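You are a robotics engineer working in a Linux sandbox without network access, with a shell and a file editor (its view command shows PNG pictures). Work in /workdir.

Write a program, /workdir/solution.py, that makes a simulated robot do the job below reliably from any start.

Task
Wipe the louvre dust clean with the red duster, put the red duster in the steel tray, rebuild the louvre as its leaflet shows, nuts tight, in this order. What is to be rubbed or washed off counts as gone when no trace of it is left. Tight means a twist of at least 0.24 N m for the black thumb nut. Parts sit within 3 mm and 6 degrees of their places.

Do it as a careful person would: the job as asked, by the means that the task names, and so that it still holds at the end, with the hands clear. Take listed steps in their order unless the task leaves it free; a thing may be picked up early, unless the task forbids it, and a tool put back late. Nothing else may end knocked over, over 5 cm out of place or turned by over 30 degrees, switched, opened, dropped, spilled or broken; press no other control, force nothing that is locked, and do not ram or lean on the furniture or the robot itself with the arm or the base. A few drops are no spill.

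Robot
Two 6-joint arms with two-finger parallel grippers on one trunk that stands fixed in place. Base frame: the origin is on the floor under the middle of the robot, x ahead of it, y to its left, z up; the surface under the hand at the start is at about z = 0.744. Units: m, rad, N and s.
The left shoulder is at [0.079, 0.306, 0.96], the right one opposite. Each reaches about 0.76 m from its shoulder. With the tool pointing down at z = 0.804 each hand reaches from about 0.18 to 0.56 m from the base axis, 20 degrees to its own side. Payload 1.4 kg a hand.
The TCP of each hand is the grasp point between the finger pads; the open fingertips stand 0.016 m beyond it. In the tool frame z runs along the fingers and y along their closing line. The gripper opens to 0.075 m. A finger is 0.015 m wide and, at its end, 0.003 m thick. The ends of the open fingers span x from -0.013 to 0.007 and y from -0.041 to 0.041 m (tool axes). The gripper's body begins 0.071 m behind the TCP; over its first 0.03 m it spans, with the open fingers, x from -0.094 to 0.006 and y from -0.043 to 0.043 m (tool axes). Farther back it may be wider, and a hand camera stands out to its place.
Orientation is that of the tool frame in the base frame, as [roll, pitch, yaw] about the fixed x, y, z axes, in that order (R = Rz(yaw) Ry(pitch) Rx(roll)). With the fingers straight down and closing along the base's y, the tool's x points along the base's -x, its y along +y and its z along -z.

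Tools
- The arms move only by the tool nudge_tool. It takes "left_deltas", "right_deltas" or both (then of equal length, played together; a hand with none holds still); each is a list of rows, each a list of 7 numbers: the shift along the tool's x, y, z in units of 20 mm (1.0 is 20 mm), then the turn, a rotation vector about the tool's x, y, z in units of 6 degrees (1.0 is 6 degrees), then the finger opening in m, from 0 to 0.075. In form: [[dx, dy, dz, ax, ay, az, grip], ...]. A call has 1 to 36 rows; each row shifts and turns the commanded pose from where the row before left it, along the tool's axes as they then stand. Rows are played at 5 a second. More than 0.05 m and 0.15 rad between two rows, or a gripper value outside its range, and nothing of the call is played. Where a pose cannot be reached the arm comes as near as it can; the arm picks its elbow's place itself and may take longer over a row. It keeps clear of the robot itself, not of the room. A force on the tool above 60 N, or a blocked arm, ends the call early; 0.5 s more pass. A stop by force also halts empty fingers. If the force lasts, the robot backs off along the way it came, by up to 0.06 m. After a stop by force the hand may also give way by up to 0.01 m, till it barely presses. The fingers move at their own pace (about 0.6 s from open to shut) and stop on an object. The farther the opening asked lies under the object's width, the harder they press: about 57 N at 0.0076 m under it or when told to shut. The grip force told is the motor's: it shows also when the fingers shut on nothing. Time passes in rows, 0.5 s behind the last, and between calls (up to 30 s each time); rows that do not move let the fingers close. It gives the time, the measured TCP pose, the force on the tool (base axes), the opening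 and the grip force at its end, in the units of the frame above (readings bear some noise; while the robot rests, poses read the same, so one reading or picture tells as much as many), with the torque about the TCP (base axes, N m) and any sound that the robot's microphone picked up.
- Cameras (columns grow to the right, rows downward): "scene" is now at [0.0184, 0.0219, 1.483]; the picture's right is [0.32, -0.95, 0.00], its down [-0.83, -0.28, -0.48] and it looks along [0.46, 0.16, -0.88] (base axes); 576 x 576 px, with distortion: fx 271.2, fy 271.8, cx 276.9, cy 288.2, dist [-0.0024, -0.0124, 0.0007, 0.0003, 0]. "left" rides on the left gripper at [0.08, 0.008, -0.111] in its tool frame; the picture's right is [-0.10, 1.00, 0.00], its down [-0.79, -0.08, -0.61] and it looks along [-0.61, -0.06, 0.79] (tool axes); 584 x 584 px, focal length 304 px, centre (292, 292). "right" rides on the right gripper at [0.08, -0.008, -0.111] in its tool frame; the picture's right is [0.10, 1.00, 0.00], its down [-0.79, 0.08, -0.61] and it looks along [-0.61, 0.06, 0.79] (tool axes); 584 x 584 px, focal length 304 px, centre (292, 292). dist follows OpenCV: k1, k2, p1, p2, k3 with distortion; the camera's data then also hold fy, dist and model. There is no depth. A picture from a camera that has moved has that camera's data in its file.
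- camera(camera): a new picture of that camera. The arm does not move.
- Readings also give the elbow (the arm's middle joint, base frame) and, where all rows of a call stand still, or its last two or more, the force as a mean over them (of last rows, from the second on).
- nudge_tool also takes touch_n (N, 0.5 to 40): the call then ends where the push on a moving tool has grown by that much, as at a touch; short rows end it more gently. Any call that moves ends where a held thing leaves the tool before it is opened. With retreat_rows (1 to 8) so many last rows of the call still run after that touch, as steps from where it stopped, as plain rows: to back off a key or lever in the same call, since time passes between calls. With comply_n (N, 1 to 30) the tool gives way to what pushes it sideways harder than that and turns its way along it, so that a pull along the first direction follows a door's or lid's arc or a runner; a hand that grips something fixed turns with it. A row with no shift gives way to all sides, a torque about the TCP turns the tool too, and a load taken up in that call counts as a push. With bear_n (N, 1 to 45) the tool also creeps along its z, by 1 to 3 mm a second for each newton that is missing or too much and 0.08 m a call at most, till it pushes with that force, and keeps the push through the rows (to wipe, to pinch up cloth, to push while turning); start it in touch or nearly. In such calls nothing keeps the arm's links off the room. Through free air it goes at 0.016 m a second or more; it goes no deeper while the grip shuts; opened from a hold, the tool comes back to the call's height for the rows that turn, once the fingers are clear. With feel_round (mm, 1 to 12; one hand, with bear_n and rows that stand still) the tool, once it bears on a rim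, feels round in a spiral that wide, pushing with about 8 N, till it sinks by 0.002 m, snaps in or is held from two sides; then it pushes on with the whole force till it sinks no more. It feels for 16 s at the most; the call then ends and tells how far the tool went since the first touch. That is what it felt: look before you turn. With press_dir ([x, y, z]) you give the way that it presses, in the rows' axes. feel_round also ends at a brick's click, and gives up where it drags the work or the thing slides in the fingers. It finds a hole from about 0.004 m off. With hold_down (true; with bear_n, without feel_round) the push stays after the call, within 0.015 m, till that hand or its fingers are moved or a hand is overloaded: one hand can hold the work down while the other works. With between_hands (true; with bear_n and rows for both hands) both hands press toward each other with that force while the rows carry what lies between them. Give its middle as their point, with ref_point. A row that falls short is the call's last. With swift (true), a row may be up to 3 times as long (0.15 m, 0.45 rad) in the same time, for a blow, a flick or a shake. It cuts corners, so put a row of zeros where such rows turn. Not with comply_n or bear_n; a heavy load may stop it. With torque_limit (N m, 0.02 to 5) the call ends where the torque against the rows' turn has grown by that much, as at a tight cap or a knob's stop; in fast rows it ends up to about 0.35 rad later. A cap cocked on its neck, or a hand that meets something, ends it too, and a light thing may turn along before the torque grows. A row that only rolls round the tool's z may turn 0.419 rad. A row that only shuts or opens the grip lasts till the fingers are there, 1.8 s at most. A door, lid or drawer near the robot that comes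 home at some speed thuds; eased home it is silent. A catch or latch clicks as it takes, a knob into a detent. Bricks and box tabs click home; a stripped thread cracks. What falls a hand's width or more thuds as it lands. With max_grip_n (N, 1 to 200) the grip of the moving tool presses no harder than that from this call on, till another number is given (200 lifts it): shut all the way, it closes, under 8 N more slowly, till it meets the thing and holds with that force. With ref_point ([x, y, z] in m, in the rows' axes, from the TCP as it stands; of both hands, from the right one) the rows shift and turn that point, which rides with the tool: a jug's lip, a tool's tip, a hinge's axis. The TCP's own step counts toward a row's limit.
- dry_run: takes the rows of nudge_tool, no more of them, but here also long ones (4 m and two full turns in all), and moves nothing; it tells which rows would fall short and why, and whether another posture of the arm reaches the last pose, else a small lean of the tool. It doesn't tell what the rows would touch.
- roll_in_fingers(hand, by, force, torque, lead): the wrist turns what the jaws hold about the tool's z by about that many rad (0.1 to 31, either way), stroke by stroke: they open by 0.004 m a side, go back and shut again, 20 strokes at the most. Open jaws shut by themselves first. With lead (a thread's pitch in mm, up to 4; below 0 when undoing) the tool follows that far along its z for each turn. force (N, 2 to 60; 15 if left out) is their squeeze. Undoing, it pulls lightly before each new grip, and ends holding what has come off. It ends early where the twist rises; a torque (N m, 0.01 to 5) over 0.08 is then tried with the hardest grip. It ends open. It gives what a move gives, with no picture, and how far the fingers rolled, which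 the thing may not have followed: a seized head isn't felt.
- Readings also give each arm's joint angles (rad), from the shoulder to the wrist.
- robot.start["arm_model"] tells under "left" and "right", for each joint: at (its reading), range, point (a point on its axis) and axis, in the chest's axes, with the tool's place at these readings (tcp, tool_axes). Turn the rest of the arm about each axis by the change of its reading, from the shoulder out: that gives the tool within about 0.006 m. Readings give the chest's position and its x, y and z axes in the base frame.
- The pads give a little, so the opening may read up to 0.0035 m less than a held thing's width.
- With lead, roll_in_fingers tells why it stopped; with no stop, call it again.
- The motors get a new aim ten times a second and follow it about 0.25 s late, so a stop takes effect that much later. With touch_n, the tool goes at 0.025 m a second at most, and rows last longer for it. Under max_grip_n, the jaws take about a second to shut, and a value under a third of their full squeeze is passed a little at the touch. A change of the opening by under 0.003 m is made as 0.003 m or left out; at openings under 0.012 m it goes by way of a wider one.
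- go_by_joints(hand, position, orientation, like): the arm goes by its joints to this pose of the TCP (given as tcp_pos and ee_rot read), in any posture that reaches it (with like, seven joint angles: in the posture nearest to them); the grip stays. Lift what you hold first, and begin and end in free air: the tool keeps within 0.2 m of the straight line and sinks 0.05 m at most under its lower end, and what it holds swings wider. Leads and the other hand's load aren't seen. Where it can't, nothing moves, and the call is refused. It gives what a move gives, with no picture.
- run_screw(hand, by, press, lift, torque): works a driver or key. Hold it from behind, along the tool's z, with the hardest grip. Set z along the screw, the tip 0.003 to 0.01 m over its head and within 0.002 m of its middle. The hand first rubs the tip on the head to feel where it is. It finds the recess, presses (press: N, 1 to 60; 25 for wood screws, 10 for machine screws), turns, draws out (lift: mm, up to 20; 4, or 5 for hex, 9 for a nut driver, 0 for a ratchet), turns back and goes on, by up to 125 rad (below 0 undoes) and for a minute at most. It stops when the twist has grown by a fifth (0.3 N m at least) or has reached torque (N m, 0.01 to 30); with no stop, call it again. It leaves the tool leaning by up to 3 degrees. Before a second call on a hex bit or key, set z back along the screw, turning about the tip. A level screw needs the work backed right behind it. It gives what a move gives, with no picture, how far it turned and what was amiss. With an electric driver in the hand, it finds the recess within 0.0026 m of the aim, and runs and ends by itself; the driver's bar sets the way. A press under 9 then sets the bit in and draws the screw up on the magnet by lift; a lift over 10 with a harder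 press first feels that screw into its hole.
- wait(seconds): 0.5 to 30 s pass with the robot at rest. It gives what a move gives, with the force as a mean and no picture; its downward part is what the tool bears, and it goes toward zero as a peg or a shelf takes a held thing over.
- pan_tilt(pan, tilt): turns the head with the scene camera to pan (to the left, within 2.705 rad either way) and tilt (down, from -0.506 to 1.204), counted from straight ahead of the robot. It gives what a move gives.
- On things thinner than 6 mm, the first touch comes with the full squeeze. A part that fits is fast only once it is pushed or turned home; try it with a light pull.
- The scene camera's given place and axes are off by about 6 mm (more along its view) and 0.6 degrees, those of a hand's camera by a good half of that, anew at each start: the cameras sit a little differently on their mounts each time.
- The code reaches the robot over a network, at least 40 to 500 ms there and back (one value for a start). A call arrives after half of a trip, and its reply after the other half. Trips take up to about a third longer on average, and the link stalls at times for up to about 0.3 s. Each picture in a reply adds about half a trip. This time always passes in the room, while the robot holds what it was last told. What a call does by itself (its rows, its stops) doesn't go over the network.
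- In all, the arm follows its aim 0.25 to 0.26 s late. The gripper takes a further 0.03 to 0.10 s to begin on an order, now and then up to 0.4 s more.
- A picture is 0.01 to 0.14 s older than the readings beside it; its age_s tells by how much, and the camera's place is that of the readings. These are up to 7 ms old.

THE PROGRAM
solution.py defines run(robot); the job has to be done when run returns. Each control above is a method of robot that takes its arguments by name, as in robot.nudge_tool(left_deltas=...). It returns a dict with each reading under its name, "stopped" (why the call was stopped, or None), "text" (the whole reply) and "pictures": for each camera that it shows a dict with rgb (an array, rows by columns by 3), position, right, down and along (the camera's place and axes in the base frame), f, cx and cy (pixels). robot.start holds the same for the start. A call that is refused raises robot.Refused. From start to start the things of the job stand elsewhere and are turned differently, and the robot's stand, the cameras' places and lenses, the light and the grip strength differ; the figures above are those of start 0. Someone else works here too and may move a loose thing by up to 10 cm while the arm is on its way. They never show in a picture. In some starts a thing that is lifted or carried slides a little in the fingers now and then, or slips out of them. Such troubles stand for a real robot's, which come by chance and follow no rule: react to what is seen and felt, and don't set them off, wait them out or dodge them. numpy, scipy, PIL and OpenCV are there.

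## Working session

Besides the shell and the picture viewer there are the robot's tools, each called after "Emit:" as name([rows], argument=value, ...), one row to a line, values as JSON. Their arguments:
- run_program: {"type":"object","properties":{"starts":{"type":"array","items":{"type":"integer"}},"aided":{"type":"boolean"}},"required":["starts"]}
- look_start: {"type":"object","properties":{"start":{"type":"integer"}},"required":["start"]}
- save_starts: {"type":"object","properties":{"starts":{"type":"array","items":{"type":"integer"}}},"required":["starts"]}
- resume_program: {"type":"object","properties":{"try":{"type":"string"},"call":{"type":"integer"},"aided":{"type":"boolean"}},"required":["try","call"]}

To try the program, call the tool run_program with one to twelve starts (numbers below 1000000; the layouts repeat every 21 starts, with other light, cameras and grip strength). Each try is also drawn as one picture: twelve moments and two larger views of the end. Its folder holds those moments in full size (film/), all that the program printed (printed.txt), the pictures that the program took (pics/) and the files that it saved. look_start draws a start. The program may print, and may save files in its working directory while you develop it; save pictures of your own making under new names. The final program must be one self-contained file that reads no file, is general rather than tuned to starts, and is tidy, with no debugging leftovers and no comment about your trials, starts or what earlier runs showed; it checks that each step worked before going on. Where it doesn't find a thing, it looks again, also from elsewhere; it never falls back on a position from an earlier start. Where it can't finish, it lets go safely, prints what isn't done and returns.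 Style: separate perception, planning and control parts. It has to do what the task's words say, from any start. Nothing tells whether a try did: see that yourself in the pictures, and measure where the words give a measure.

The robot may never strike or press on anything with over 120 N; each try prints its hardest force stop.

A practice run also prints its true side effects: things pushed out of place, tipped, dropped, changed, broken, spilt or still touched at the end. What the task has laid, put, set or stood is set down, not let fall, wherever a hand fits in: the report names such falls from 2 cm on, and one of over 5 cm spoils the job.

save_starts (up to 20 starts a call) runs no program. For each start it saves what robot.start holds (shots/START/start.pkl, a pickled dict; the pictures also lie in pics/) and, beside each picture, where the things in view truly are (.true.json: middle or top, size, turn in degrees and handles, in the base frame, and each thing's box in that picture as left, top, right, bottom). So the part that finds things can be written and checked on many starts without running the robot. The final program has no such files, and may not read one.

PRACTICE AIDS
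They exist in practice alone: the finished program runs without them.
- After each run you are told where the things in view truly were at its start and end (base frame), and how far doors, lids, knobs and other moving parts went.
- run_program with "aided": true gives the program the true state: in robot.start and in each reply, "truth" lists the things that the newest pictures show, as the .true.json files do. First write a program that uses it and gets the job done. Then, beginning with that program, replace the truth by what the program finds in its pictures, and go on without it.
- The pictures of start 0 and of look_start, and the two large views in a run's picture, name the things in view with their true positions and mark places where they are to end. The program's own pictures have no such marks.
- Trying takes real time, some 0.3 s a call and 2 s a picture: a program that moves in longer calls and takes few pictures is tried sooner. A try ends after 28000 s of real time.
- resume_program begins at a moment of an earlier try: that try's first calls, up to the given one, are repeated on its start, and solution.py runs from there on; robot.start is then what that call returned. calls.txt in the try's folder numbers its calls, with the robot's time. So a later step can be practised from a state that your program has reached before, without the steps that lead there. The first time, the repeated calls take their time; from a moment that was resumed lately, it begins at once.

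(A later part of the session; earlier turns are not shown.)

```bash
        self.clear, self.entry, self.rest = clear * MM, entry * MM, rest * MM
        self.key = pose([leads_with * MM, 0, -part.size[2]])


SEATS = {seat.part: seat for seat in (
    Seat(VANE, ["light", "yellow"], clear=26, entry=22), Seat(BAR, ["dark", "blue"], clear=8, entry=8),
    Seat(STRIP, ["blue", "dark"], clear=20, entry=20, leads_with=-148.5, pitch=-1.5), Seat(NUT, ["dark"], clear=14, entry=13.5, rest=5.5))}


class Fitter:
    """Takes rigid parts up, sets them down and works them into their seats."""

    BEFORE_GRASP = [(-25, 0, 60), (-25, 0, 80), (-10, 0, 60), (0, 0, 60), (0, 0, 80), (0, 0, 100)]
    AFTER_RELEASE = [(ahead, aside, up) for up in (70, 100) for ahead in (-15, 10) for aside in (-50, 50)]

    def __init__(self, workplace):
        self.workplace, self.room = workplace, workplace.room
        self.grasp = self.in_hand = None

    @property
    def holding(self):
        return self.grasp is not None and abs(self.grasp.arm.opening / self.grasp.thing.part.size[1] - 0.9) < 0.45

    def look_closely(self, grasp):
        """The thing to be grasped as the hand's camera sees it from just above."""
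        arm, thing = grasp.arm, grasp.thing
        self.workplace.use(arm)
        self.workplace.travel(arm, lookout(self.room, arm.calibration, grasp.tool, self.BEFORE_GRASP), grip=Hand.OPEN)
        picture = self.workplace.picture(arm)
        self.room.things.remove(thing)
        if thing.on_frame:
            fit = Fit(picture, thing.part, thing.place, spread((0.3, 0.5, 1), (3, 3, 1)), tones=SEATS[thing.part].tones)
            found = [thing] if fit.share > 0.45 else []
            thing.place = fit.place
            self.room.things += found
        else:
            found = self.workplace.take_stock(picture, [thing.part], self.room.area_round(place_of(thing.place), 0.13))
        if not found:
            raise Trouble(f"the {thing.part.name} is not where it was seen")
        return min(found, key=lambda other: norm(place_of(inv(thing.place) @ other.place) / thing.part.size))

    def take(self, things, goals):
        """Picks up the handiest of these things in such a way that it can go to one of the goals."""
        looked_at = None
        for _ in range(4):
            grasp = best_grasp(self.room, self.workplace.arms, things, goals)
            if np.isinf(grasp.cost):
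                raise Trouble(f"no hand can get at the {things[0].part.name}")
            if looked_at and looked_at.arm is grasp.arm and norm(untwist(inv(looked_at.tool) @ grasp.tool) * np.repeat([0.03, 1], 3)) < 0.025:
                return self.pick(grasp)
            things, looked_at = [self.look_closely(grasp)], grasp
        raise Trouble(f"the {things[0].part.name} is seen in a new place each time")

    def pick(self, grasp):
        arm, thing, tool = grasp.arm, grasp.thing, grasp.tool
        above = raised(tool, grasp.grip.depth + 0.01)
        arm.glide(raised(tool, HOVER - 0.01), grasp.grip.opening, step=0.01)
        arm.glide(above, step=0.008)
        arm.settle(above, 0.0015)
        for _ in range(2):
            arm.press(tool)
            if abs(arm.miss(tool)[5]) < 0.002:
                break
        arm.set_fingers(0, grasp.grip.force)
        self.grasp, self.room.held, self.in_hand = grasp, thing, between_pads(inv(arm.tool) @ thing.place @ grasp.turn)
        if self.holding:
            arm.glide(raised(tool, HOVER), step=0.008)
        if not self.holding:
            raise Trouble(f"the fingers did not get the {thing.part.name}")

    def carry(self, height):
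        """Brings the part over its goal and sees how it sits in the fingers."""
        arm, part, tool = self.grasp.arm, self.grasp.thing.part, self.grasp.goal @ inv(self.in_hand)
        self.workplace.travel(arm, raised(tool, max(height + 0.02, 0.045)), apply(self.in_hand, part.skin()))
        arm.glide(raised(tool, height), step=0.008)
        fit = Fit(self.workplace.picture(arm), part, arm.tool @ self.in_hand, spread((0.3, 0.7, 0.1), (2.5, 0.4, 0.7)), tones=SEATS[part].tones)
        if fit.share > 0.5:
            self.in_hand = inv(arm.tool) @ fit.place

    def set_down(self):
        """Lowers the part onto a flat place."""
        self.carry(0.025)
        self.grasp.arm.press(raised(self.grasp.goal @ inv(self.in_hand), -0.002))
        self.release()

    def insert(self):
        """Works the part into its seat. Tells whether it has sunk as far as it should."""
        arm, seat = self.grasp.arm, SEATS[self.grasp.thing.part]
        self.carry(seat.clear + 0.012)
        key, hold = self.grasp.goal @ seat.key, inv(self.in_hand @ seat.key)
        entering = key @ pose(rotation=rot_about(1, seat.pitch)) @ hold
        arm.poise(raised(entering, seat.clear + 0.004), place_of(inv(hold)), 0.0007)
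        if not self.work_down(entering, seat.entry - 0.009, 0.0035):
            return False
        if seat.part is STRIP:
            return self.swing_onto_far_stud(key, hold)
        return self.work_down(key @ hold, seat.rest - 0.003, 0.0055)

    def work_down(self, tool, height, allowance):
        """Presses down to a height above a pose; where the part stays higher, it feels round in ever wider spirals."""
        arm = self.grasp.arm
        angles, shares = np.arange(20) * np.pi / 4, np.r_[np.linspace(0.5, 1, 16), 0.8, 0.6, 0.3, 0]
        for radius in (0, 0.0035, 0.005, 0.0065):
            if radius:
                bearing = np.full(20, max(height, arm.miss(tool)[5] - 0.005))
                arm.play(arm.led(shifted(tool, np.c_[radius * shares * np.cos(angles), radius * shares * np.sin(angles), bearing])))
            arm.press(raised(tool, height))
            if arm.miss(tool)[5] < height + allowance:
                return True
        return False

    def swing_onto_far_stud(self, key, hold):
        """With the strip on its near stud, swings it about that stud until it is seen to lie flat."""
        arm = self.grasp.arm
        arm.press(raised(key @ hold, -0.002))
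        for swing in (1.0, 1.7, 2.5, 3.2):
            yaws = swing * DEG * np.sin(np.arange(1, 17) * np.pi / 8)
            arm.play(arm.led(key @ flat_pose(0, 0, -0.001, yaws) @ hold))
            fit = Fit(self.workplace.picture(arm), STRIP, self.grasp.goal, spread((0.5, 2.5, 1), 0.7), key, tones=SEATS[STRIP].tones)
            if fit.share > 0.45 and fit.place[2, 3] - self.grasp.goal[2, 3] < 0.0065:
                return True
        return False

    def release(self):
        arm, thing = self.grasp.arm, self.grasp.thing
        arm.play([arm.q, arm.q], [arm.grip, thing.part.size[1] + 0.009])
        thing.place, self.grasp, self.room.held = self.grasp.goal, None, None
        arm.glide(raised(arm.tool, 0.04), step=0.008)

    def sits_right(self, arm, thing, rest=0.0):
        """Looks at a part from the side, and takes it for fitted if it is down in its seat."""
        self.workplace.travel(arm, lookout(self.room, arm.calibration, raised(arm.tool, -0.04), self.AFTER_RELEASE), grip=Hand.OPEN)
        screens = [other.box() for other in self.room.things if other.fitted and other is not thing]
        seen = seated_place(self.workplace.picture(arm), thing.part, raised(thing.place, rest), SEATS[thing.part].tones, screens)
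        if seen is None:
            self.room.things.remove(thing)
            return False
        ends = np.outer([-0.5, 0.5], [thing.part.size[0], 0, 0])
        thing.fitted = bool((apply(seen, ends)[:, 2] - thing.place[2, 3]).max() < rest + 0.004)
        if not thing.fitted:
            thing.place = seen
        return thing.fitted


def between_pads(place):
    """A part's pose in tool axes once the pads have squared it up."""
    across = np.array([0, np.sign(place[1, 1]), 0])
    along = place[:3, 0] * [1, 0, 1] / norm(place[::2, 0][:2])
    return pose(place_of(place) * [1, 0, 1], np.c_[along, across, np.cross(along, across)])


class NutDriver:
    """Turns a nut down its stud stroke by stroke. The light grip slips before it could harm the thread."""

    RUNNING_GRIP, TIGHTENING_GRIP = 20, 40
    SEATED, TIGHT = 0.17, 0.45
    ROW_TURN = 0.25

    def __init__(self, workplace, nut):
        self.turning = min((Turning(workplace.room, arm, nut) for arm in workplace.arms),
                           key=lambda turning: turning.cost + 0.4 * turning.arm.parked)
        if np.isinf(self.turning.cost):
            raise Trouble("no hand can turn the nut")
        self.arm, self.yaw = self.turning.arm, (self.turning.first + self.turning.last) / 2
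        workplace.use(self.arm)
        workplace.travel(self.arm, raised(self.turning.tools(self.yaw), HOVER), grip=Hand.OPEN)
        workplace.picture(self.arm)
        self.arm.glide(raised(self.turning.tools(self.yaw), 0.025), Turning.OPENING, step=0.008)
        self.arm.settle(raised(self.turning.tools(self.yaw), 0.025), 0.002)
        self.arm.press(self.turning.tools(self.yaw))

    def sweep(self, start, end):
        return np.linspace(start, end, int(abs(end - start) / self.ROW_TURN) + 2)[1:]

    def stroke(self, start, end, force):
        """Opens, goes round to the start, shuts and turns to the end. Gives the twist that is left on the nut."""
        back, forth = np.r_[self.yaw, self.sweep(self.yaw, start)], np.r_[start, self.sweep(start, end)]
        joints = self.arm.led(self.turning.tools(np.r_[back, forth]))
        joints[0] = self.arm.aimed_joints
        self.arm.play(joints, np.r_[np.full(len(back), Turning.OPENING), np.zeros(len(forth))], swift=True, max_grip_n=force)
        self.yaw = end
        return self.arm.moment[2]

    def tighten(self):
        """Turns on in small steps with a firm grip. Tells whether the nut stood the twist that makes it tight."""
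        start = min(self.turning.first, (self.turning.first + self.turning.last) / 2 + 0.3)
        self.stroke(start, start, self.TIGHTENING_GRIP)
        for _ in range(8):
            yaws = np.linspace(self.yaw, self.yaw - 0.09, 4)[1:]
            self.arm.play(self.arm.led(self.turning.tools(yaws)))
            self.yaw = yaws[-1]
            if self.arm.moment[2] > self.TIGHT:
                return True
        return False

    def run_down(self):
        first, last = self.turning.first, self.turning.last
        strokes = range(int(9 * 2 * np.pi / (first - last)))
        tight = any(self.stroke(first, last, self.RUNNING_GRIP) > self.SEATED and self.tighten() for _ in strokes)
        self.arm.play([self.arm.q, self.arm.q], [self.arm.grip, Turning.OPENING])
        self.arm.glide(raised(self.arm.tool, 0.04), step=0.008)
        return tight


# ======================================================================================================
# Control: working with the duster
# ======================================================================================================


class Wiper:
    """Pinches the duster up, wipes with it and lays it down."""

    ALOFT = 0.14
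    LANES = np.array([(128, -132), (128, 132), (138, 132), (138, -132), (146, -132), (146, 132), (133, 132), (133, -132)]) * MM

    def __init__(self, workplace):
        self.workplace, self.room, self.arm = workplace, workplace.room, None

    def aloft(self, tool):
        return within_reach(self.arm.calibration, raised(tool, self.ALOFT - tool[2, 3]))

    def load(self):
        hanging = place_of(self.arm.tool) + np.array([(0.04, 0, -0.1), (-0.04, 0, -0.1), (0, 0.04, -0.1), (0, -0.04, -0.1)])
        return apply(inv(self.arm.tool), hanging)

    def has_duster(self):
        """Whether the duster hangs from the fingers; if not, where it lies is no longer known."""
        if self.arm is not None and self.arm.opening < 0.002:
            picture = self.workplace.picture(self.arm)
            red = picture.share_of("red", apply(self.arm.tool, np.stack(grid((0.012, 0.018), span(0.006, 0.003), [0.016]), -1)))
            if not red or red < 0.3:
                self.room.things.remove(self.room.held)
                self.arm = self.room.held = None
        return self.arm is not None

    def pinches(self):
        self.workplace.find({DUSTER: 1})
        if not self.room.all_of(DUSTER):
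            raise Trouble("the duster is not to be found")
        return {arm: Pinch(self.room, arm, self.room.all_of(DUSTER)[0]) for arm in self.workplace.arms}

    def take(self, pinch):
        arm, cloth = pinch.arm, pinch.cloth
        if np.isinf(pinch.cost):
            self.room.things.remove(cloth)
            raise Trouble("no hand can get at the duster")
        self.workplace.use(arm)
        self.workplace.travel(arm, within_reach(arm.calibration, raised(pinch.tool, 0.09)), grip=Hand.OPEN)
        red = self.workplace.picture(arm).share_of("red", cloth.points[norm(cloth.points - place_of(pinch.tool)) < 0.06])
        if red is not None and red < 0.65:
            self.room.things.remove(cloth)
            raise Trouble("the duster is not where it was seen")
        arm.glide(raised(pinch.tool, 0.05), Pinch.OPENING, step=0.01)
        arm.press(pinch.tool)
        arm.set_fingers(0)
        self.arm, self.room.held = arm, cloth
        arm.glide(raised(pinch.tool, HOVER), step=0.012)
        arm.glide(self.aloft(pinch.tool), step=0.02)
        if not self.has_duster():
            raise Trouble("the fingers did not get the duster")

    def fetch_for(self, points):
        """Gets the duster into a hand that reaches these points, by way of the other hand if need be."""
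        costs = {arm: leaning(self.room, arm, points)[1] for arm in self.workplace.arms}
        if np.isinf(min(costs.values())):
            raise Trouble("no hand reaches there with the duster")
        for _ in range(3):
            if not self.has_duster():
                pinches = self.pinches()
                self.take(pinches[min(pinches, key=lambda arm: pinches[arm].cost + min(costs[arm], 12))])
            if np.isfinite(costs[self.arm]):
                return
            self.lay(self.meeting_place())
        raise Trouble("the duster cannot be handed over")

    def meeting_place(self):
        """Where this hand can lay the duster down and the other can pinch it up."""
        other = self.workplace.other(self.arm)
        spots = free_spots(self.room, [arm.calibration for arm in self.workplace.arms], 0.05, most=8)
        loose = [thing.box() for thing in self.room.things if thing.part is not DUSTER]
        spots += [spot for spot in np.array([(0, v, TABLE) for v in (-0.06, -0.03, 0, 0.03)]) if self.room.distance(spot[None, None], loose)[0] > 0.045]
        costs = [leaning(self.room, self.arm, [spot + 0.02 * UP])[1] + Pinch(self.room, other, Cloth(spot[None], np.ones(1))).cost for spot in spots]
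        if not np.isfinite(costs).any():
            raise Trouble("there is no place to hand the duster over")
        return spots[np.argmin(costs)]

    def lay(self, spot):
        """Lowers the duster onto a spot, lets go and looks where it lies."""
        arm, tips = self.arm, spot + 0.02 * UP
        tool = on_fingertips(tips, leaning(self.room, arm, [tips])[0])
        self.workplace.travel(arm, self.aloft(tool), self.load())
        arm.glide(raised(tool, HOVER), step=0.015)
        arm.press(tool, step=0.01)
        arm.set_fingers(0.035)
        self.room.things.remove(self.room.held)
        arm.glide(raised(tool, HOVER), Hand.OPEN, step=0.01)
        arm.glide(self.aloft(tool), step=0.02)
        self.arm = self.room.held = None
        self.workplace.overview([DUSTER])

    def stroke_ends(self):
        return np.c_[self.LANES, np.full(len(self.LANES), 0.008)]

    def wipe(self, depth):
        """Lands the duster on the far rail so that it trails inward, and strokes to and fro along the band."""
        arm = self.arm
        axes = leaning(self.room, arm, self.stroke_ends())[0]
        self.workplace.travel(arm, self.aloft(on_fingertips(np.array([0.06, -0.06, 0]), axes)), self.load())
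        arm.press(on_fingertips(np.r_[self.LANES[0], 0.012], axes), step=0.015)
        path = np.vstack([np.linspace(a, b, int(norm(b - a) / 0.02) + 2)[1:] for a, b in zip(self.LANES, self.LANES[1:])])
        arm.play(arm.led(on_fingertips(np.c_[path, np.full(len(path), -depth)], axes)))
        arm.glide(self.aloft(arm.tool), step=0.02)

    def dust_left(self):
        """Looks at the band from several places, past the duster. Tells whether any dust shows."""
        clean, dusty = np.zeros(len(BAND)), np.zeros(len(BAND))
        for v in (-0.07, 0.07, -0.13, 0.13, 0.0):
            if ((clean > 0) & (clean >= dusty)).mean() > 0.997:
                break
            joints, _ = viewpoint(self.room, self.arm.calibration, self.arm.q, [(0.15, v, 0)], nearest=0.2, gap=0.01, load=self.load())
            if joints is not None:
                self.arm.play(self.workplace.way_to(self.arm, joints, self.load()))
                seen, dust = dust_in(self.workplace.picture(self.arm))
                clean, dusty = clean + (seen & ~dust), dusty + dust
        return (dusty > clean).sum() > 5
E
cat > src/90_job.py <<'E'


# ======================================================================================================
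# The job
# ======================================================================================================


class Job:
    """The task's steps in their order. Each one checks its result, and raises Trouble to be tried again."""

    TRIES = 6
    STOCK = {DUSTER: 1, TRAY: 1, STRIP: 2, VANE: 9, BAR: 1, NUT: 4}

    def __init__(self, robot):
        self.robot, self.workplace = robot, None
        self.steps = [("finding the louvre and its parts", "look_round"), ("wiping the dust off", "wipe"),
                      ("putting the duster in the tray", "stow_duster"), ("clearing the frame's opening", "clear_opening")]
        self.steps += [(f"fitting vane {i + 1}", "fit", VANE, pose([0, v, 0])) for i, v in enumerate(SLOTS)]
        self.steps += [("fitting the tie bar", "fit", BAR, flat_pose(0, 0, 0.008, np.pi / 2))]
        self.steps += [(f"fitting the {name} trim strip", "fit", STRIP, flat_pose(u, 0, 0.006, np.pi / 2))
                       for name, u in (("far", STUDS[0, 0]), ("near", STUDS[2, 0]))]
        self.steps += [(f"fitting and tightening nut {i + 1}", "screw_on", pose([*stud, 0.019])) for i, stud in enumerate(STUDS)]

    def look_round(self):
        if self.workplace is None:
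            self.workplace = Workplace(self.robot)
            self.room, self.fitter, self.wiper = self.workplace.room, Fitter(self.workplace), Wiper(self.workplace)
        self.workplace.clear_view()
        self.workplace.find(self.STOCK)

    def wipe(self):
        for depth in (0.003, 0.006, 0.009):
            self.wiper.fetch_for(self.wiper.stroke_ends())
            self.wiper.wipe(depth)
            if not self.wiper.dust_left():
                return
        raise Trouble("some dust is still to be seen")

    def stow_duster(self):
        if not self.room.all_of(TRAY):
            raise Trouble("the tray is not to be found")
        tray = self.room.all_of(TRAY)[0]
        floor = place_of(tray.place) - (TRAY.size[2] - 0.004) * UP
        self.wiper.fetch_for([floor + 0.02 * UP])
        self.wiper.lay(floor)
        if not any(cloth.lies_in(tray) for cloth in self.room.all_of(DUSTER)):
            raise Trouble("the duster does not lie inside the tray")

    def clear_opening(self):
        """Nuts that lie inside the frame would be shut in by the vanes, so they are set aside first."""
        opening = np.stack(grid((-0.07, 0.07), (-0.13, 0.13), [TABLE]), -1)
        arm = self.workplace.nearest_arm(np.zeros(3))
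        for _ in range(5):
            self.workplace.use(arm)
            self.workplace.take_stock(self.workplace.look(arm, opening, nearest=0.18), [NUT], np.array([-0.1, 0.1, -0.16, 0.16]))
            inside = [nut for nut in self.room.all_of(NUT) if (np.abs(place_of(nut.place)[:2]) < (0.085, 0.135)).all()]
            if not inside:
                return
            spots = free_spots(self.room, [arm.calibration], 0.05) or free_spots(self.room, [arm.calibration], 0.03)
            self.fitter.take(inside, [pose(spot + NUT.size[2] * UP) for spot in spots])
            self.fitter.set_down()
        raise Trouble("a nut still lies inside the frame")

    def fetch(self, part, goal):
        self.workplace.find({part: 1})
        things = self.room.all_of(part)
        if not things:
            raise Trouble(f"no {part.name} is to be found")
        things = [thing for thing in things if thing.on_frame] or things
        if part is VANE:
            things = sorted(things, key=lambda thing: -thing.place[1, 3])[:2]
        self.fitter.take(things, [goal])

    def fit(self, part, goal):
        if not self.fitter.holding:
            self.fetch(part, goal)
        arm, thing = self.fitter.grasp.arm, self.fitter.grasp.thing
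        if not self.fitter.insert():
            raise Trouble(f"the {part.name} does not go into its seat")
        self.fitter.release()
        if not self.fitter.sits_right(arm, thing, SEATS[part].rest):
            raise Trouble(f"the {part.name} is not seen down in its seat")

    def screw_on(self, goal):
        def on_stud():
            return [nut for nut in self.room.all_of(NUT, fitted=True) if norm(place_of(nut.place) - place_of(goal)) < 0.01]

        if not on_stud():
            self.fit(NUT, goal)
        nut = on_stud()[0]
        driver = NutDriver(self.workplace, nut)
        tight = driver.run_down()
        if not (self.fitter.sits_right(driver.arm, nut) and tight):
            raise Trouble("the nut has not come down tight")

    def recover(self):
        """Backs the hands off the work, and forgets a part that a hand has lost."""
        if self.fitter.grasp and not self.fitter.holding:
            self.fitter.grasp.arm.set_fingers(self.fitter.grasp.arm.opening + 0.012)
            self.room.things.remove(self.room.held)
            self.fitter.grasp = self.room.held = None
        for arm in self.workplace.arms:
            if arm.tool[2, 3] < 0.06:
                arm.press(within_reach(arm.calibration, raised(arm.tool, 0.07 - arm.tool[2, 3])), step=0.008)

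    def do(self, action, *arguments):
        """Tries a step a few times. Gives what was wrong in the end, or None."""
        problem = None
        for attempt in range(self.TRIES):
            try:
                if attempt and self.workplace:
                    self.recover()
                return getattr(self, action)(*arguments)
            except Trouble as trouble:
                problem = str(trouble)
        return problem

    def finish(self):
        for arm in self.workplace.arms:
            self.workplace.park(arm)

    def run(self):
        problem = None
        while self.steps and not problem:
            problem = self.do(*self.steps[0][1:])
            if not problem:
                self.steps.pop(0)
        if self.workplace:
            self.do("finish")
        if problem:
            print(f"Not done, as {problem}: " + ", ".join(step[0] for step in self.steps) + ".")


def run(robot):
    Job(robot).run()
E
python - <<'E'
import sys;sys.path.insert(0,'/workdir/dev');from ed import *
sub('70',("    def miss(self",'''    def press(self, tool, step=0.005):
        """Moves straight toward a pose that something may keep it from reaching."""
        self.play(self.line(tool, step))

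    def miss(self'''))
sub('50',("        self.points, self.hem_distances = points, hem_distances\n","""        self.points, self.hem_distances = points, hem_distances

    def lies_in(self, tray):
        local = apply(inv(tray.place), self.points)[:, :2]
        return (np.abs(local) < TRAY.size[:2] / 2 + 0.008).all(1).mean() > 0.85 and norm(local.mean(0)) < 0.035
"""),("""    @property
    def on_frame(self):
        return min(block.distance(apply(self.place, self.part.skin())).min() for block in FRAME_BLOCKS) < 0.03 and self.place[2, 3] > -0.001
""","""    @property
    def on_frame(self):
        u, v, z = place_of(self.place)
        return self.part in SEARCHES and -0.11 < u < 0.16 and abs(v) < 0.165 and z > -0.008
"""))
s=open('/workdir/dev/log.py').read()
s=s[:s.index('def truth_things')]
open('/workdir/dev/log.py','w').write(s+'''def TRUE(c,name,near):
    r=c.robot
    if not hasattr(c,'Fi'):
        d=[t for t in r.truth.values() if t['name']=='louvre dust']
        if not d: return ''
        c.Fi=pose([-0.0015,0.001,0])@inv(flat_pose(*d[0]['centre'],-yaw_of(c.base))@pose([-0.135,0,0]))
    ts=sorted([(apply(c.Fi,[t['centre']])[0],t) for t in r.last.get('truth',[]) if name in t['name'] and 'centre' in t],key=lambda x:norm(x[0]-near))[:1]
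    return ['true']+[((p*1000).round(1).tolist(),t.get('tilt')) for p,t in ts]
''')
E
cat > dev/job.py <<'E'
def before(cls,name,fn):
    f=getattr(cls,name)
    def g(self,*a,**k): fn(self,*a,**k);return f(self,*a,**k)
    setattr(cls,name,g)
_LF=[None]
wrap_method(Fit,'__init__',lambda f,r,*a,**k:_LF.__setitem__(0,f))
FT=lambda:f'fit {_LF[0].matched}/{_LF[0].seen}/{_LF[0].total} {(_LF[0].motion*SC).round(1)}'
Trouble.__init__=lambda s,*a:LOG('TROUBLE',*a)
before(Job,'do',lambda j,*a:checkpoint(j,j.robot,j.steps[0][0] if j.steps and a[0]!='finish' else 'finish'))
wrap_method(Workplace,'take_stock',lambda c,r,p,parts,*a:LOG('stock',' '.join(f'{t.part.name.split()[-1]}({t.place[0,3]*1000:.0f},{t.place[1,3]*1000:.0f})' for t in r),[len(c.room.all_of(P)) for P in Job.STOCK]))
before(Fitter,'pick',lambda s,g:LOG('grasp',g.arm.name,round(g.cost,2),TL(g.tool),'->',TL(g.goal@g.hold)))
wrap_method(Arm,'set_fingers',lambda a,r,*x:LOG('fingers',a.opening,a.squeeze))
wrap_method(Arm,'press',lambda a,r,T,**k:LOG(' press',(a.miss(T)*SC).round(1),a.force))
wrap_method(Arm,'poise',lambda a,r,T,*x:LOG(' poise',(a.miss(T)*SC).round(1)))
wrap_method(Fitter,'carry',lambda s,r,h:LOG('held',FT(),TRUE(s.workplace,s.grasp.thing.part.name,place_of(_LF[0].place)),'mine',P6(_LF[0].place@pose([0,0,-s.grasp.thing.part.size[2]/2]))))
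wrap_method(Fitter,'swing_onto_far_stud',lambda s,r,*a:LOG('swung',r,FT()))
wrap_method(Fitter,'sits_right',lambda s,r,a,t,*x:LOG('sits',r,FT(),TRUE(s.workplace,t.part.name,place_of(t.place))))
_TW=[]
wrap_method(NutDriver,'stroke',lambda s,r,*a:_TW.append(round(float(r),2)))
wrap_method(NutDriver,'tighten',lambda s,r:_TW.append(('T',r,float(s.arm.moment[2]))))
def _rd(s,r): LOG('driven',r,s.arm.name,round((s.turning.first-s.turning.last)/DEG),TL(s.turning.tools(0.))[-20:],_TW);_TW.clear()
wrap_method(NutDriver,'run_down',_rd)
before(Wiper,'take',lambda s,p:LOG('pinch',p.arm.name,round(p.cost,2),TL(p.tool),P6(p.cloth.place)))
wrap_method(Wiper,'wipe',lambda s,r,d:LOG('wiped',TL(s.arm.tool)))
wrap_method(Wiper,'dust_left',lambda s,r:LOG('dust left',r))
wrap_method(Cloth,'lies_in',lambda s,r,t:LOG('in tray',r,(lambda l:((np.abs(l)<TRAY.size[:2]/2+0.008).all(1).mean().round(2),l.mean(0)*1000))(apply(inv(t.place),s.points)[:,:2])))
def _wrapf(name,after):
    f=globals()[name]
    def g(*a,**k):
        r=f(*a,**k);after(r,*a,**k);return r
    globals()[name]=g
_wrapf('dust_in',lambda r,p:LOG('dust',r[0].mean().round(2),r[1].sum()))
_wrapf('route',lambda r,*a:r[1]<0.003 and LOG('ROUTE GAP',round(r[1]*1000,1)))
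def run(robot):
    robot=Spy(robot)
    try:
        job=restore(robot) or Job(robot)
        if 'STEPS' in globals(): job.steps=STEPS(job.steps)
        job.run();LOG('END t',robot.t,'real',round(_time.time()-_T0),'left',len(job.steps))
    except Exception: LOG(_tb.format_exc());print(_tb.format_exc()[-200:])
    dump(robot)
E
cat >> src/50_finding.py <<'E'


def seated_place(picture, part, goal, tones, screens):
    """Where a part is seen that should be in its seat but may have stuck on its way down; or None."""
    sunk = [Box(raised(block.middle, block.half[2] - 0.005), 2 * block.half) for block in FRAME_BLOCKS]
    pitch = 0.3 if part is NUT else 0.008 / part.size[0] / DEG
    fit = Fit(picture, part, goal, spread((0.5, pitch, 0.25), (0.5, 0.4, 5)), screens=sunk + screens, tones=tones)
    return fit.place if fit.share > 0.4 else None
E
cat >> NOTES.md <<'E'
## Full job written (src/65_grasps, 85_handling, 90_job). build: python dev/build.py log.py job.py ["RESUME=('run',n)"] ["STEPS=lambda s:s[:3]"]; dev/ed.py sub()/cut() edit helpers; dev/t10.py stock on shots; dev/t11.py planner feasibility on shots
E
cd dev && cat > t11.py <<'E'
from dv import *
class R: Refused=Exception
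def world(i):
    s=shot(i);r=R();r.start=s;c=Workplace(r);p=c.scene_picture(s);F=true_frame(s['truth']);Fi=inv(F)
    for t in s['truth']:
        k={'washed vane':(VANE,-0.0025),'tie bar':(BAR,TABLE+0.016),'trim strip':(STRIP,TABLE+0.018),'black thumb nut':(NUT,TABLE+0.013),'steel tray':(TRAY,TABLE+0.022)}.get(t['name'])
        if k:
            T=Fi@flat_pose(*(t.get('centre') or t['top']),(t.get('yaw',0)+90*(k[0] in(VANE,TRAY)))*DEG);T[2,3]=k[1];c.room.things.append(Thing(k[0],T))
        if t['name']=='red duster':
            P=np.stack(grid(span(.06,.004),span(.06,.004),[0]),-1);P=P[norm(P)<.06];c.room.things.append(Cloth(P+apply(Fi,[t['centre']])[0],.06-norm(P)))
    return c
if __name__=='__main__':
  for i in eval(sys.argv[1]):
    c=world(i);room=c.room;w=Wiper(c);t0=time.time();f=lambda x:'-' if np.isinf(x) else f'{x:.1f}'
    out=[' '.join(['/'.join(f(x) for x in(Pinch(room,a,room.all_of(DUSTER)[0]).cost,leaning(room,a,w.stroke_ends())[1],*[leaning(room,a,[place_of(t.place)])[1] for t in room.all_of(TRAY)])) for a in c.arms])]
    room.things.remove(room.all_of(DUSTER)[0])
    for st in Job(None).steps[4:]:
        part,goal=(NUT,st[2]) if st[1]=='screw_on' else st[2:];th=room.all_of(part)
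        if part is VANE: th=sorted(th,key=lambda t:-t.place[1,3])[:2]
        o='?'
        if th: g=best_grasp(room,c.arms,th,[goal]);o=g.arm.name[0]+f(g.cost);room.things.remove(g.thing);stand=g.thing.stand
        t=Thing(part,goal);t.stand=stand if th else [];t.fitted=True;room.things.append(t)
        if part is NUT: u=min((Turning(room,a,t) for a in c.arms),key=lambda u:u.cost);o+=':'+u.arm.name[0]+f(u.cost)
        out.append(('|' if part is BAR else '')+o)
    print(i,*out,flush=True)
E
(python t11.py "range(10)" > /tmp/a.txt 2>&1 & sleep 2; python t11.py "range(10,20)" > /tmp/b.txt 2>&1; wait; cat /tmp/a.txt /tmp/b.txt)
```

```text
0 0.8/0.1/0.4 0.2/-/0.0 l0.2 l0.1 l0.1 l0.1 l0.1 l0.1 l0.1 l0.2 l0.2 |l2.4 l3.3 l5.5 l-:l1.1 ?:l1.1 ?:l1.1 ?:r1.0
1 2.3/0.2/1.3 -/-/0.1 l0.1 l0.1 l0.1 l0.1 l0.1 l0.1 l0.1 l0.2 l0.2 |l2.3 l3.1 ? l-:l1.1 l-:l1.1 ?:l1.1 ?:l1.1
2 0.6/0.2/1.0 0.0/-/0.0 l0.1 l0.1 l0.1 l0.1 l0.1 l0.2 l0.2 l0.2 l0.2 |l1.2 l3.1 l2.6 l-:l1.1 ?:l1.1 ?:l1.1 ?:l1.0
3 1.4/0.2/1.0 0.2/-/0.0 l0.1 l0.1 l0.1 l0.0 l0.1 l0.1 l0.1 l0.2 l0.2 |r1.2 l3.1 l2.3 l0.5:l1.1 ?:l1.1 ?:l1.1 ?:r1.1
4 -/-/- 0.1/0.9/0.0 l0.0 l0.1 l0.1 l0.2 r0.1 r0.1 r0.1 r0.0 r0.5 |r3.3 l- l2.1 l0.6:l3.0 ?:r1.1 ?:r1.1 ?:r1.1
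5 0.1/0.0/0.1 1.0/-/0.0 l0.5 l0.5 l0.4 l0.1 l0.2 l0.2 l0.2 l0.2 l0.2 |l1.8 l3.4 l- l0.3:l1.1 ?:l1.1 ?:l1.1 ?:l1.1
6 -/4.9/- 0.0/0.6/0.0 l0.1 l0.1 l0.1 l0.1 r0.1 r0.1 r0.1 r0.1 r0.4 |r1.7 l3.2 l1.5 l-:l1.7 ?:r1.1 ?:r1.0 ?:r1.1
7 -/0.4/- 0.1/1.1/0.0 l- l- l- l- r0.1 r0.1 r0.1 r0.1 l- |l0.5 l2.7 l- l0.2:l1.1 ?:r1.1 ?:l1.0 ?:r1.1
8 -/0.3/0.5 0.1/-/0.0 l0.1 l0.1 l0.1 l0.1 l0.1 l0.1 l0.1 l0.2 l0.2 |r2.5 l3.1 l2.4 l-:l1.1 ?:l1.2 ?:l1.1 ?:l1.0
9 0.8/0.0/0.1 0.8/-/0.0 l0.3 l0.2 l0.2 l0.2 l0.1 l0.1 l0.2 l0.2 l0.3 |l1.0 l3.4 l- l-:l1.1 ?:l1.1 ?:l1.7 ?:l1.0
10 1.5/0.3/1.0 0.0/-/0.0 l0.1 l0.1 l0.0 l0.0 l0.1 l0.1 l0.1 l0.1 l0.2 |l4.7 l3.2 l3.3 l-:l1.1 ?:l1.2 ?:l1.1 ?:r1.1
11 0.6/0.1/0.5 0.4/-/0.0 l0.1 l0.1 l0.1 l0.1 l0.1 l0.1 l0.2 l0.2 l0.2 |l3.5 l3.2 l2.5 l-:l1.1 ?:l1.1 ?:l1.1 ?:r1.0
12 -/1.5/- 3.1/5.1/0.1 l0.1 l0.1 l0.1 l0.1 r0.1 r0.1 r0.0 r0.0 l0.3 |l2.0 l2.7 l1.5 l-:l1.1 ?:r2.5 ?:l1.1 ?:r1.1
13 -/2.3 0.0/0.3 l0.1 l0.1 l0.1 l0.2 l0.2 l- l- l- l- |r0.5 l2.7 l2.0 l0.3:l1.1 l-:r1.1 ?:r1.1 ?:r2.3
14 0.4/0.1/0.2 1.4/-/0.0 l0.2 l0.1 l0.1 l0.1 l0.1 l0.1 l0.1 l0.1 l0.2 |l1.3 l3.5 l2.6 l3.0:l1.1 ?:l1.1 ?:l1.1 ?:l1.0
15 -/0.8/- 0.1/1.1/0.0 l0.4 l0.2 l0.2 l0.2 r0.1 r0.1 r0.1 r0.1 l0.9 |l2.1 l2.7 l2.0 l0.2:l1.1 ?:r1.1 ?:l1.0 ?:r1.1
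16 2.3/0.1/1.2 0.2/-/0.0 l0.1 l0.1 l0.0 l0.0 l0.1 l0.1 l0.2 l0.2 l0.2 |l3.5 l3.0 l2.0 l0.5:l1.1 ?:l1.1 ?:l1.1 ?:l1.1
17 -/3.9/- 0.2/1.1/0.0 l0.1 l0.1 l0.1 l0.1 r0.1 r0.1 r0.1 r0.1 l0.6 |r2.6 l2.8 l1.5 l-:l1.2 ?:r1.1 ?:l1.1 ?:r1.1
18 -/0.4/- 0.2/0.8/0.0 l0.2 l0.2 l0.2 l0.2 r0.1 r0.1 r0.1 r0.1 l0.4 |l0.2 l2.7 l2.1 l-:l1.1 ?:r1.1 ?:l1.4 ?:r1.1
19 0.5/0.0/0.7 0.6/-/0.0 l0.1 l0.1 l0.1 l0.1 l0.1 l0.2 l0.2 l0.2 l0.3 |l1.0 l3.0 l2.1 l0.2:l1.1 ?:l1.1 ?:l1.6 ?:r1.0
```

```bash
cd /workdir && ls && wc -l src/* && ls dev runs
```

```text
dev
lg
pics
runs
shots
solution.py
sp
src
start0
tl.py
v
   169 src/10_geometry.py
   203 src/20_shapes.py
   292 src/30_pictures.py
    92 src/40_calibration.py
   219 src/50_finding.py
   124 src/60_room.py
   165 src/65_grasps.py
   150 src/70_arm.py
   166 src/80_cell.py
   337 src/85_handling.py
   135 src/90_job.py
  2052 total
dev:
ba0.pkl
ba0.py
ba1.pkl
ba1.py
base0.py
build.py
dv.py
e1.py
e2.py
e3.py
e4.py
e5.py
e6.py
e7.py
e8.py
ed.py
fing.py
fing2.py
job.py
kfit.py
kfit2.py
kin.py
lib.py
log.py
m1.py
m2.py
m3.py
m4.py
mont.py
rect.py
snaps.py
sp.py
t1.py
t10.py
t11.py
t2.py
t3.py
t4.py
t5.py
t6.py
t7.py
t8.py
t9.py
wire.py

runs:
002_start1
003_start0
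004_start15
005_start0
006_start13
007_start4
007_start5
008_start4
008_start5
009_start0
010_start0
011_start0
012_start0
013_start0
014_start0
015_start0
016_start4
016_start5
```

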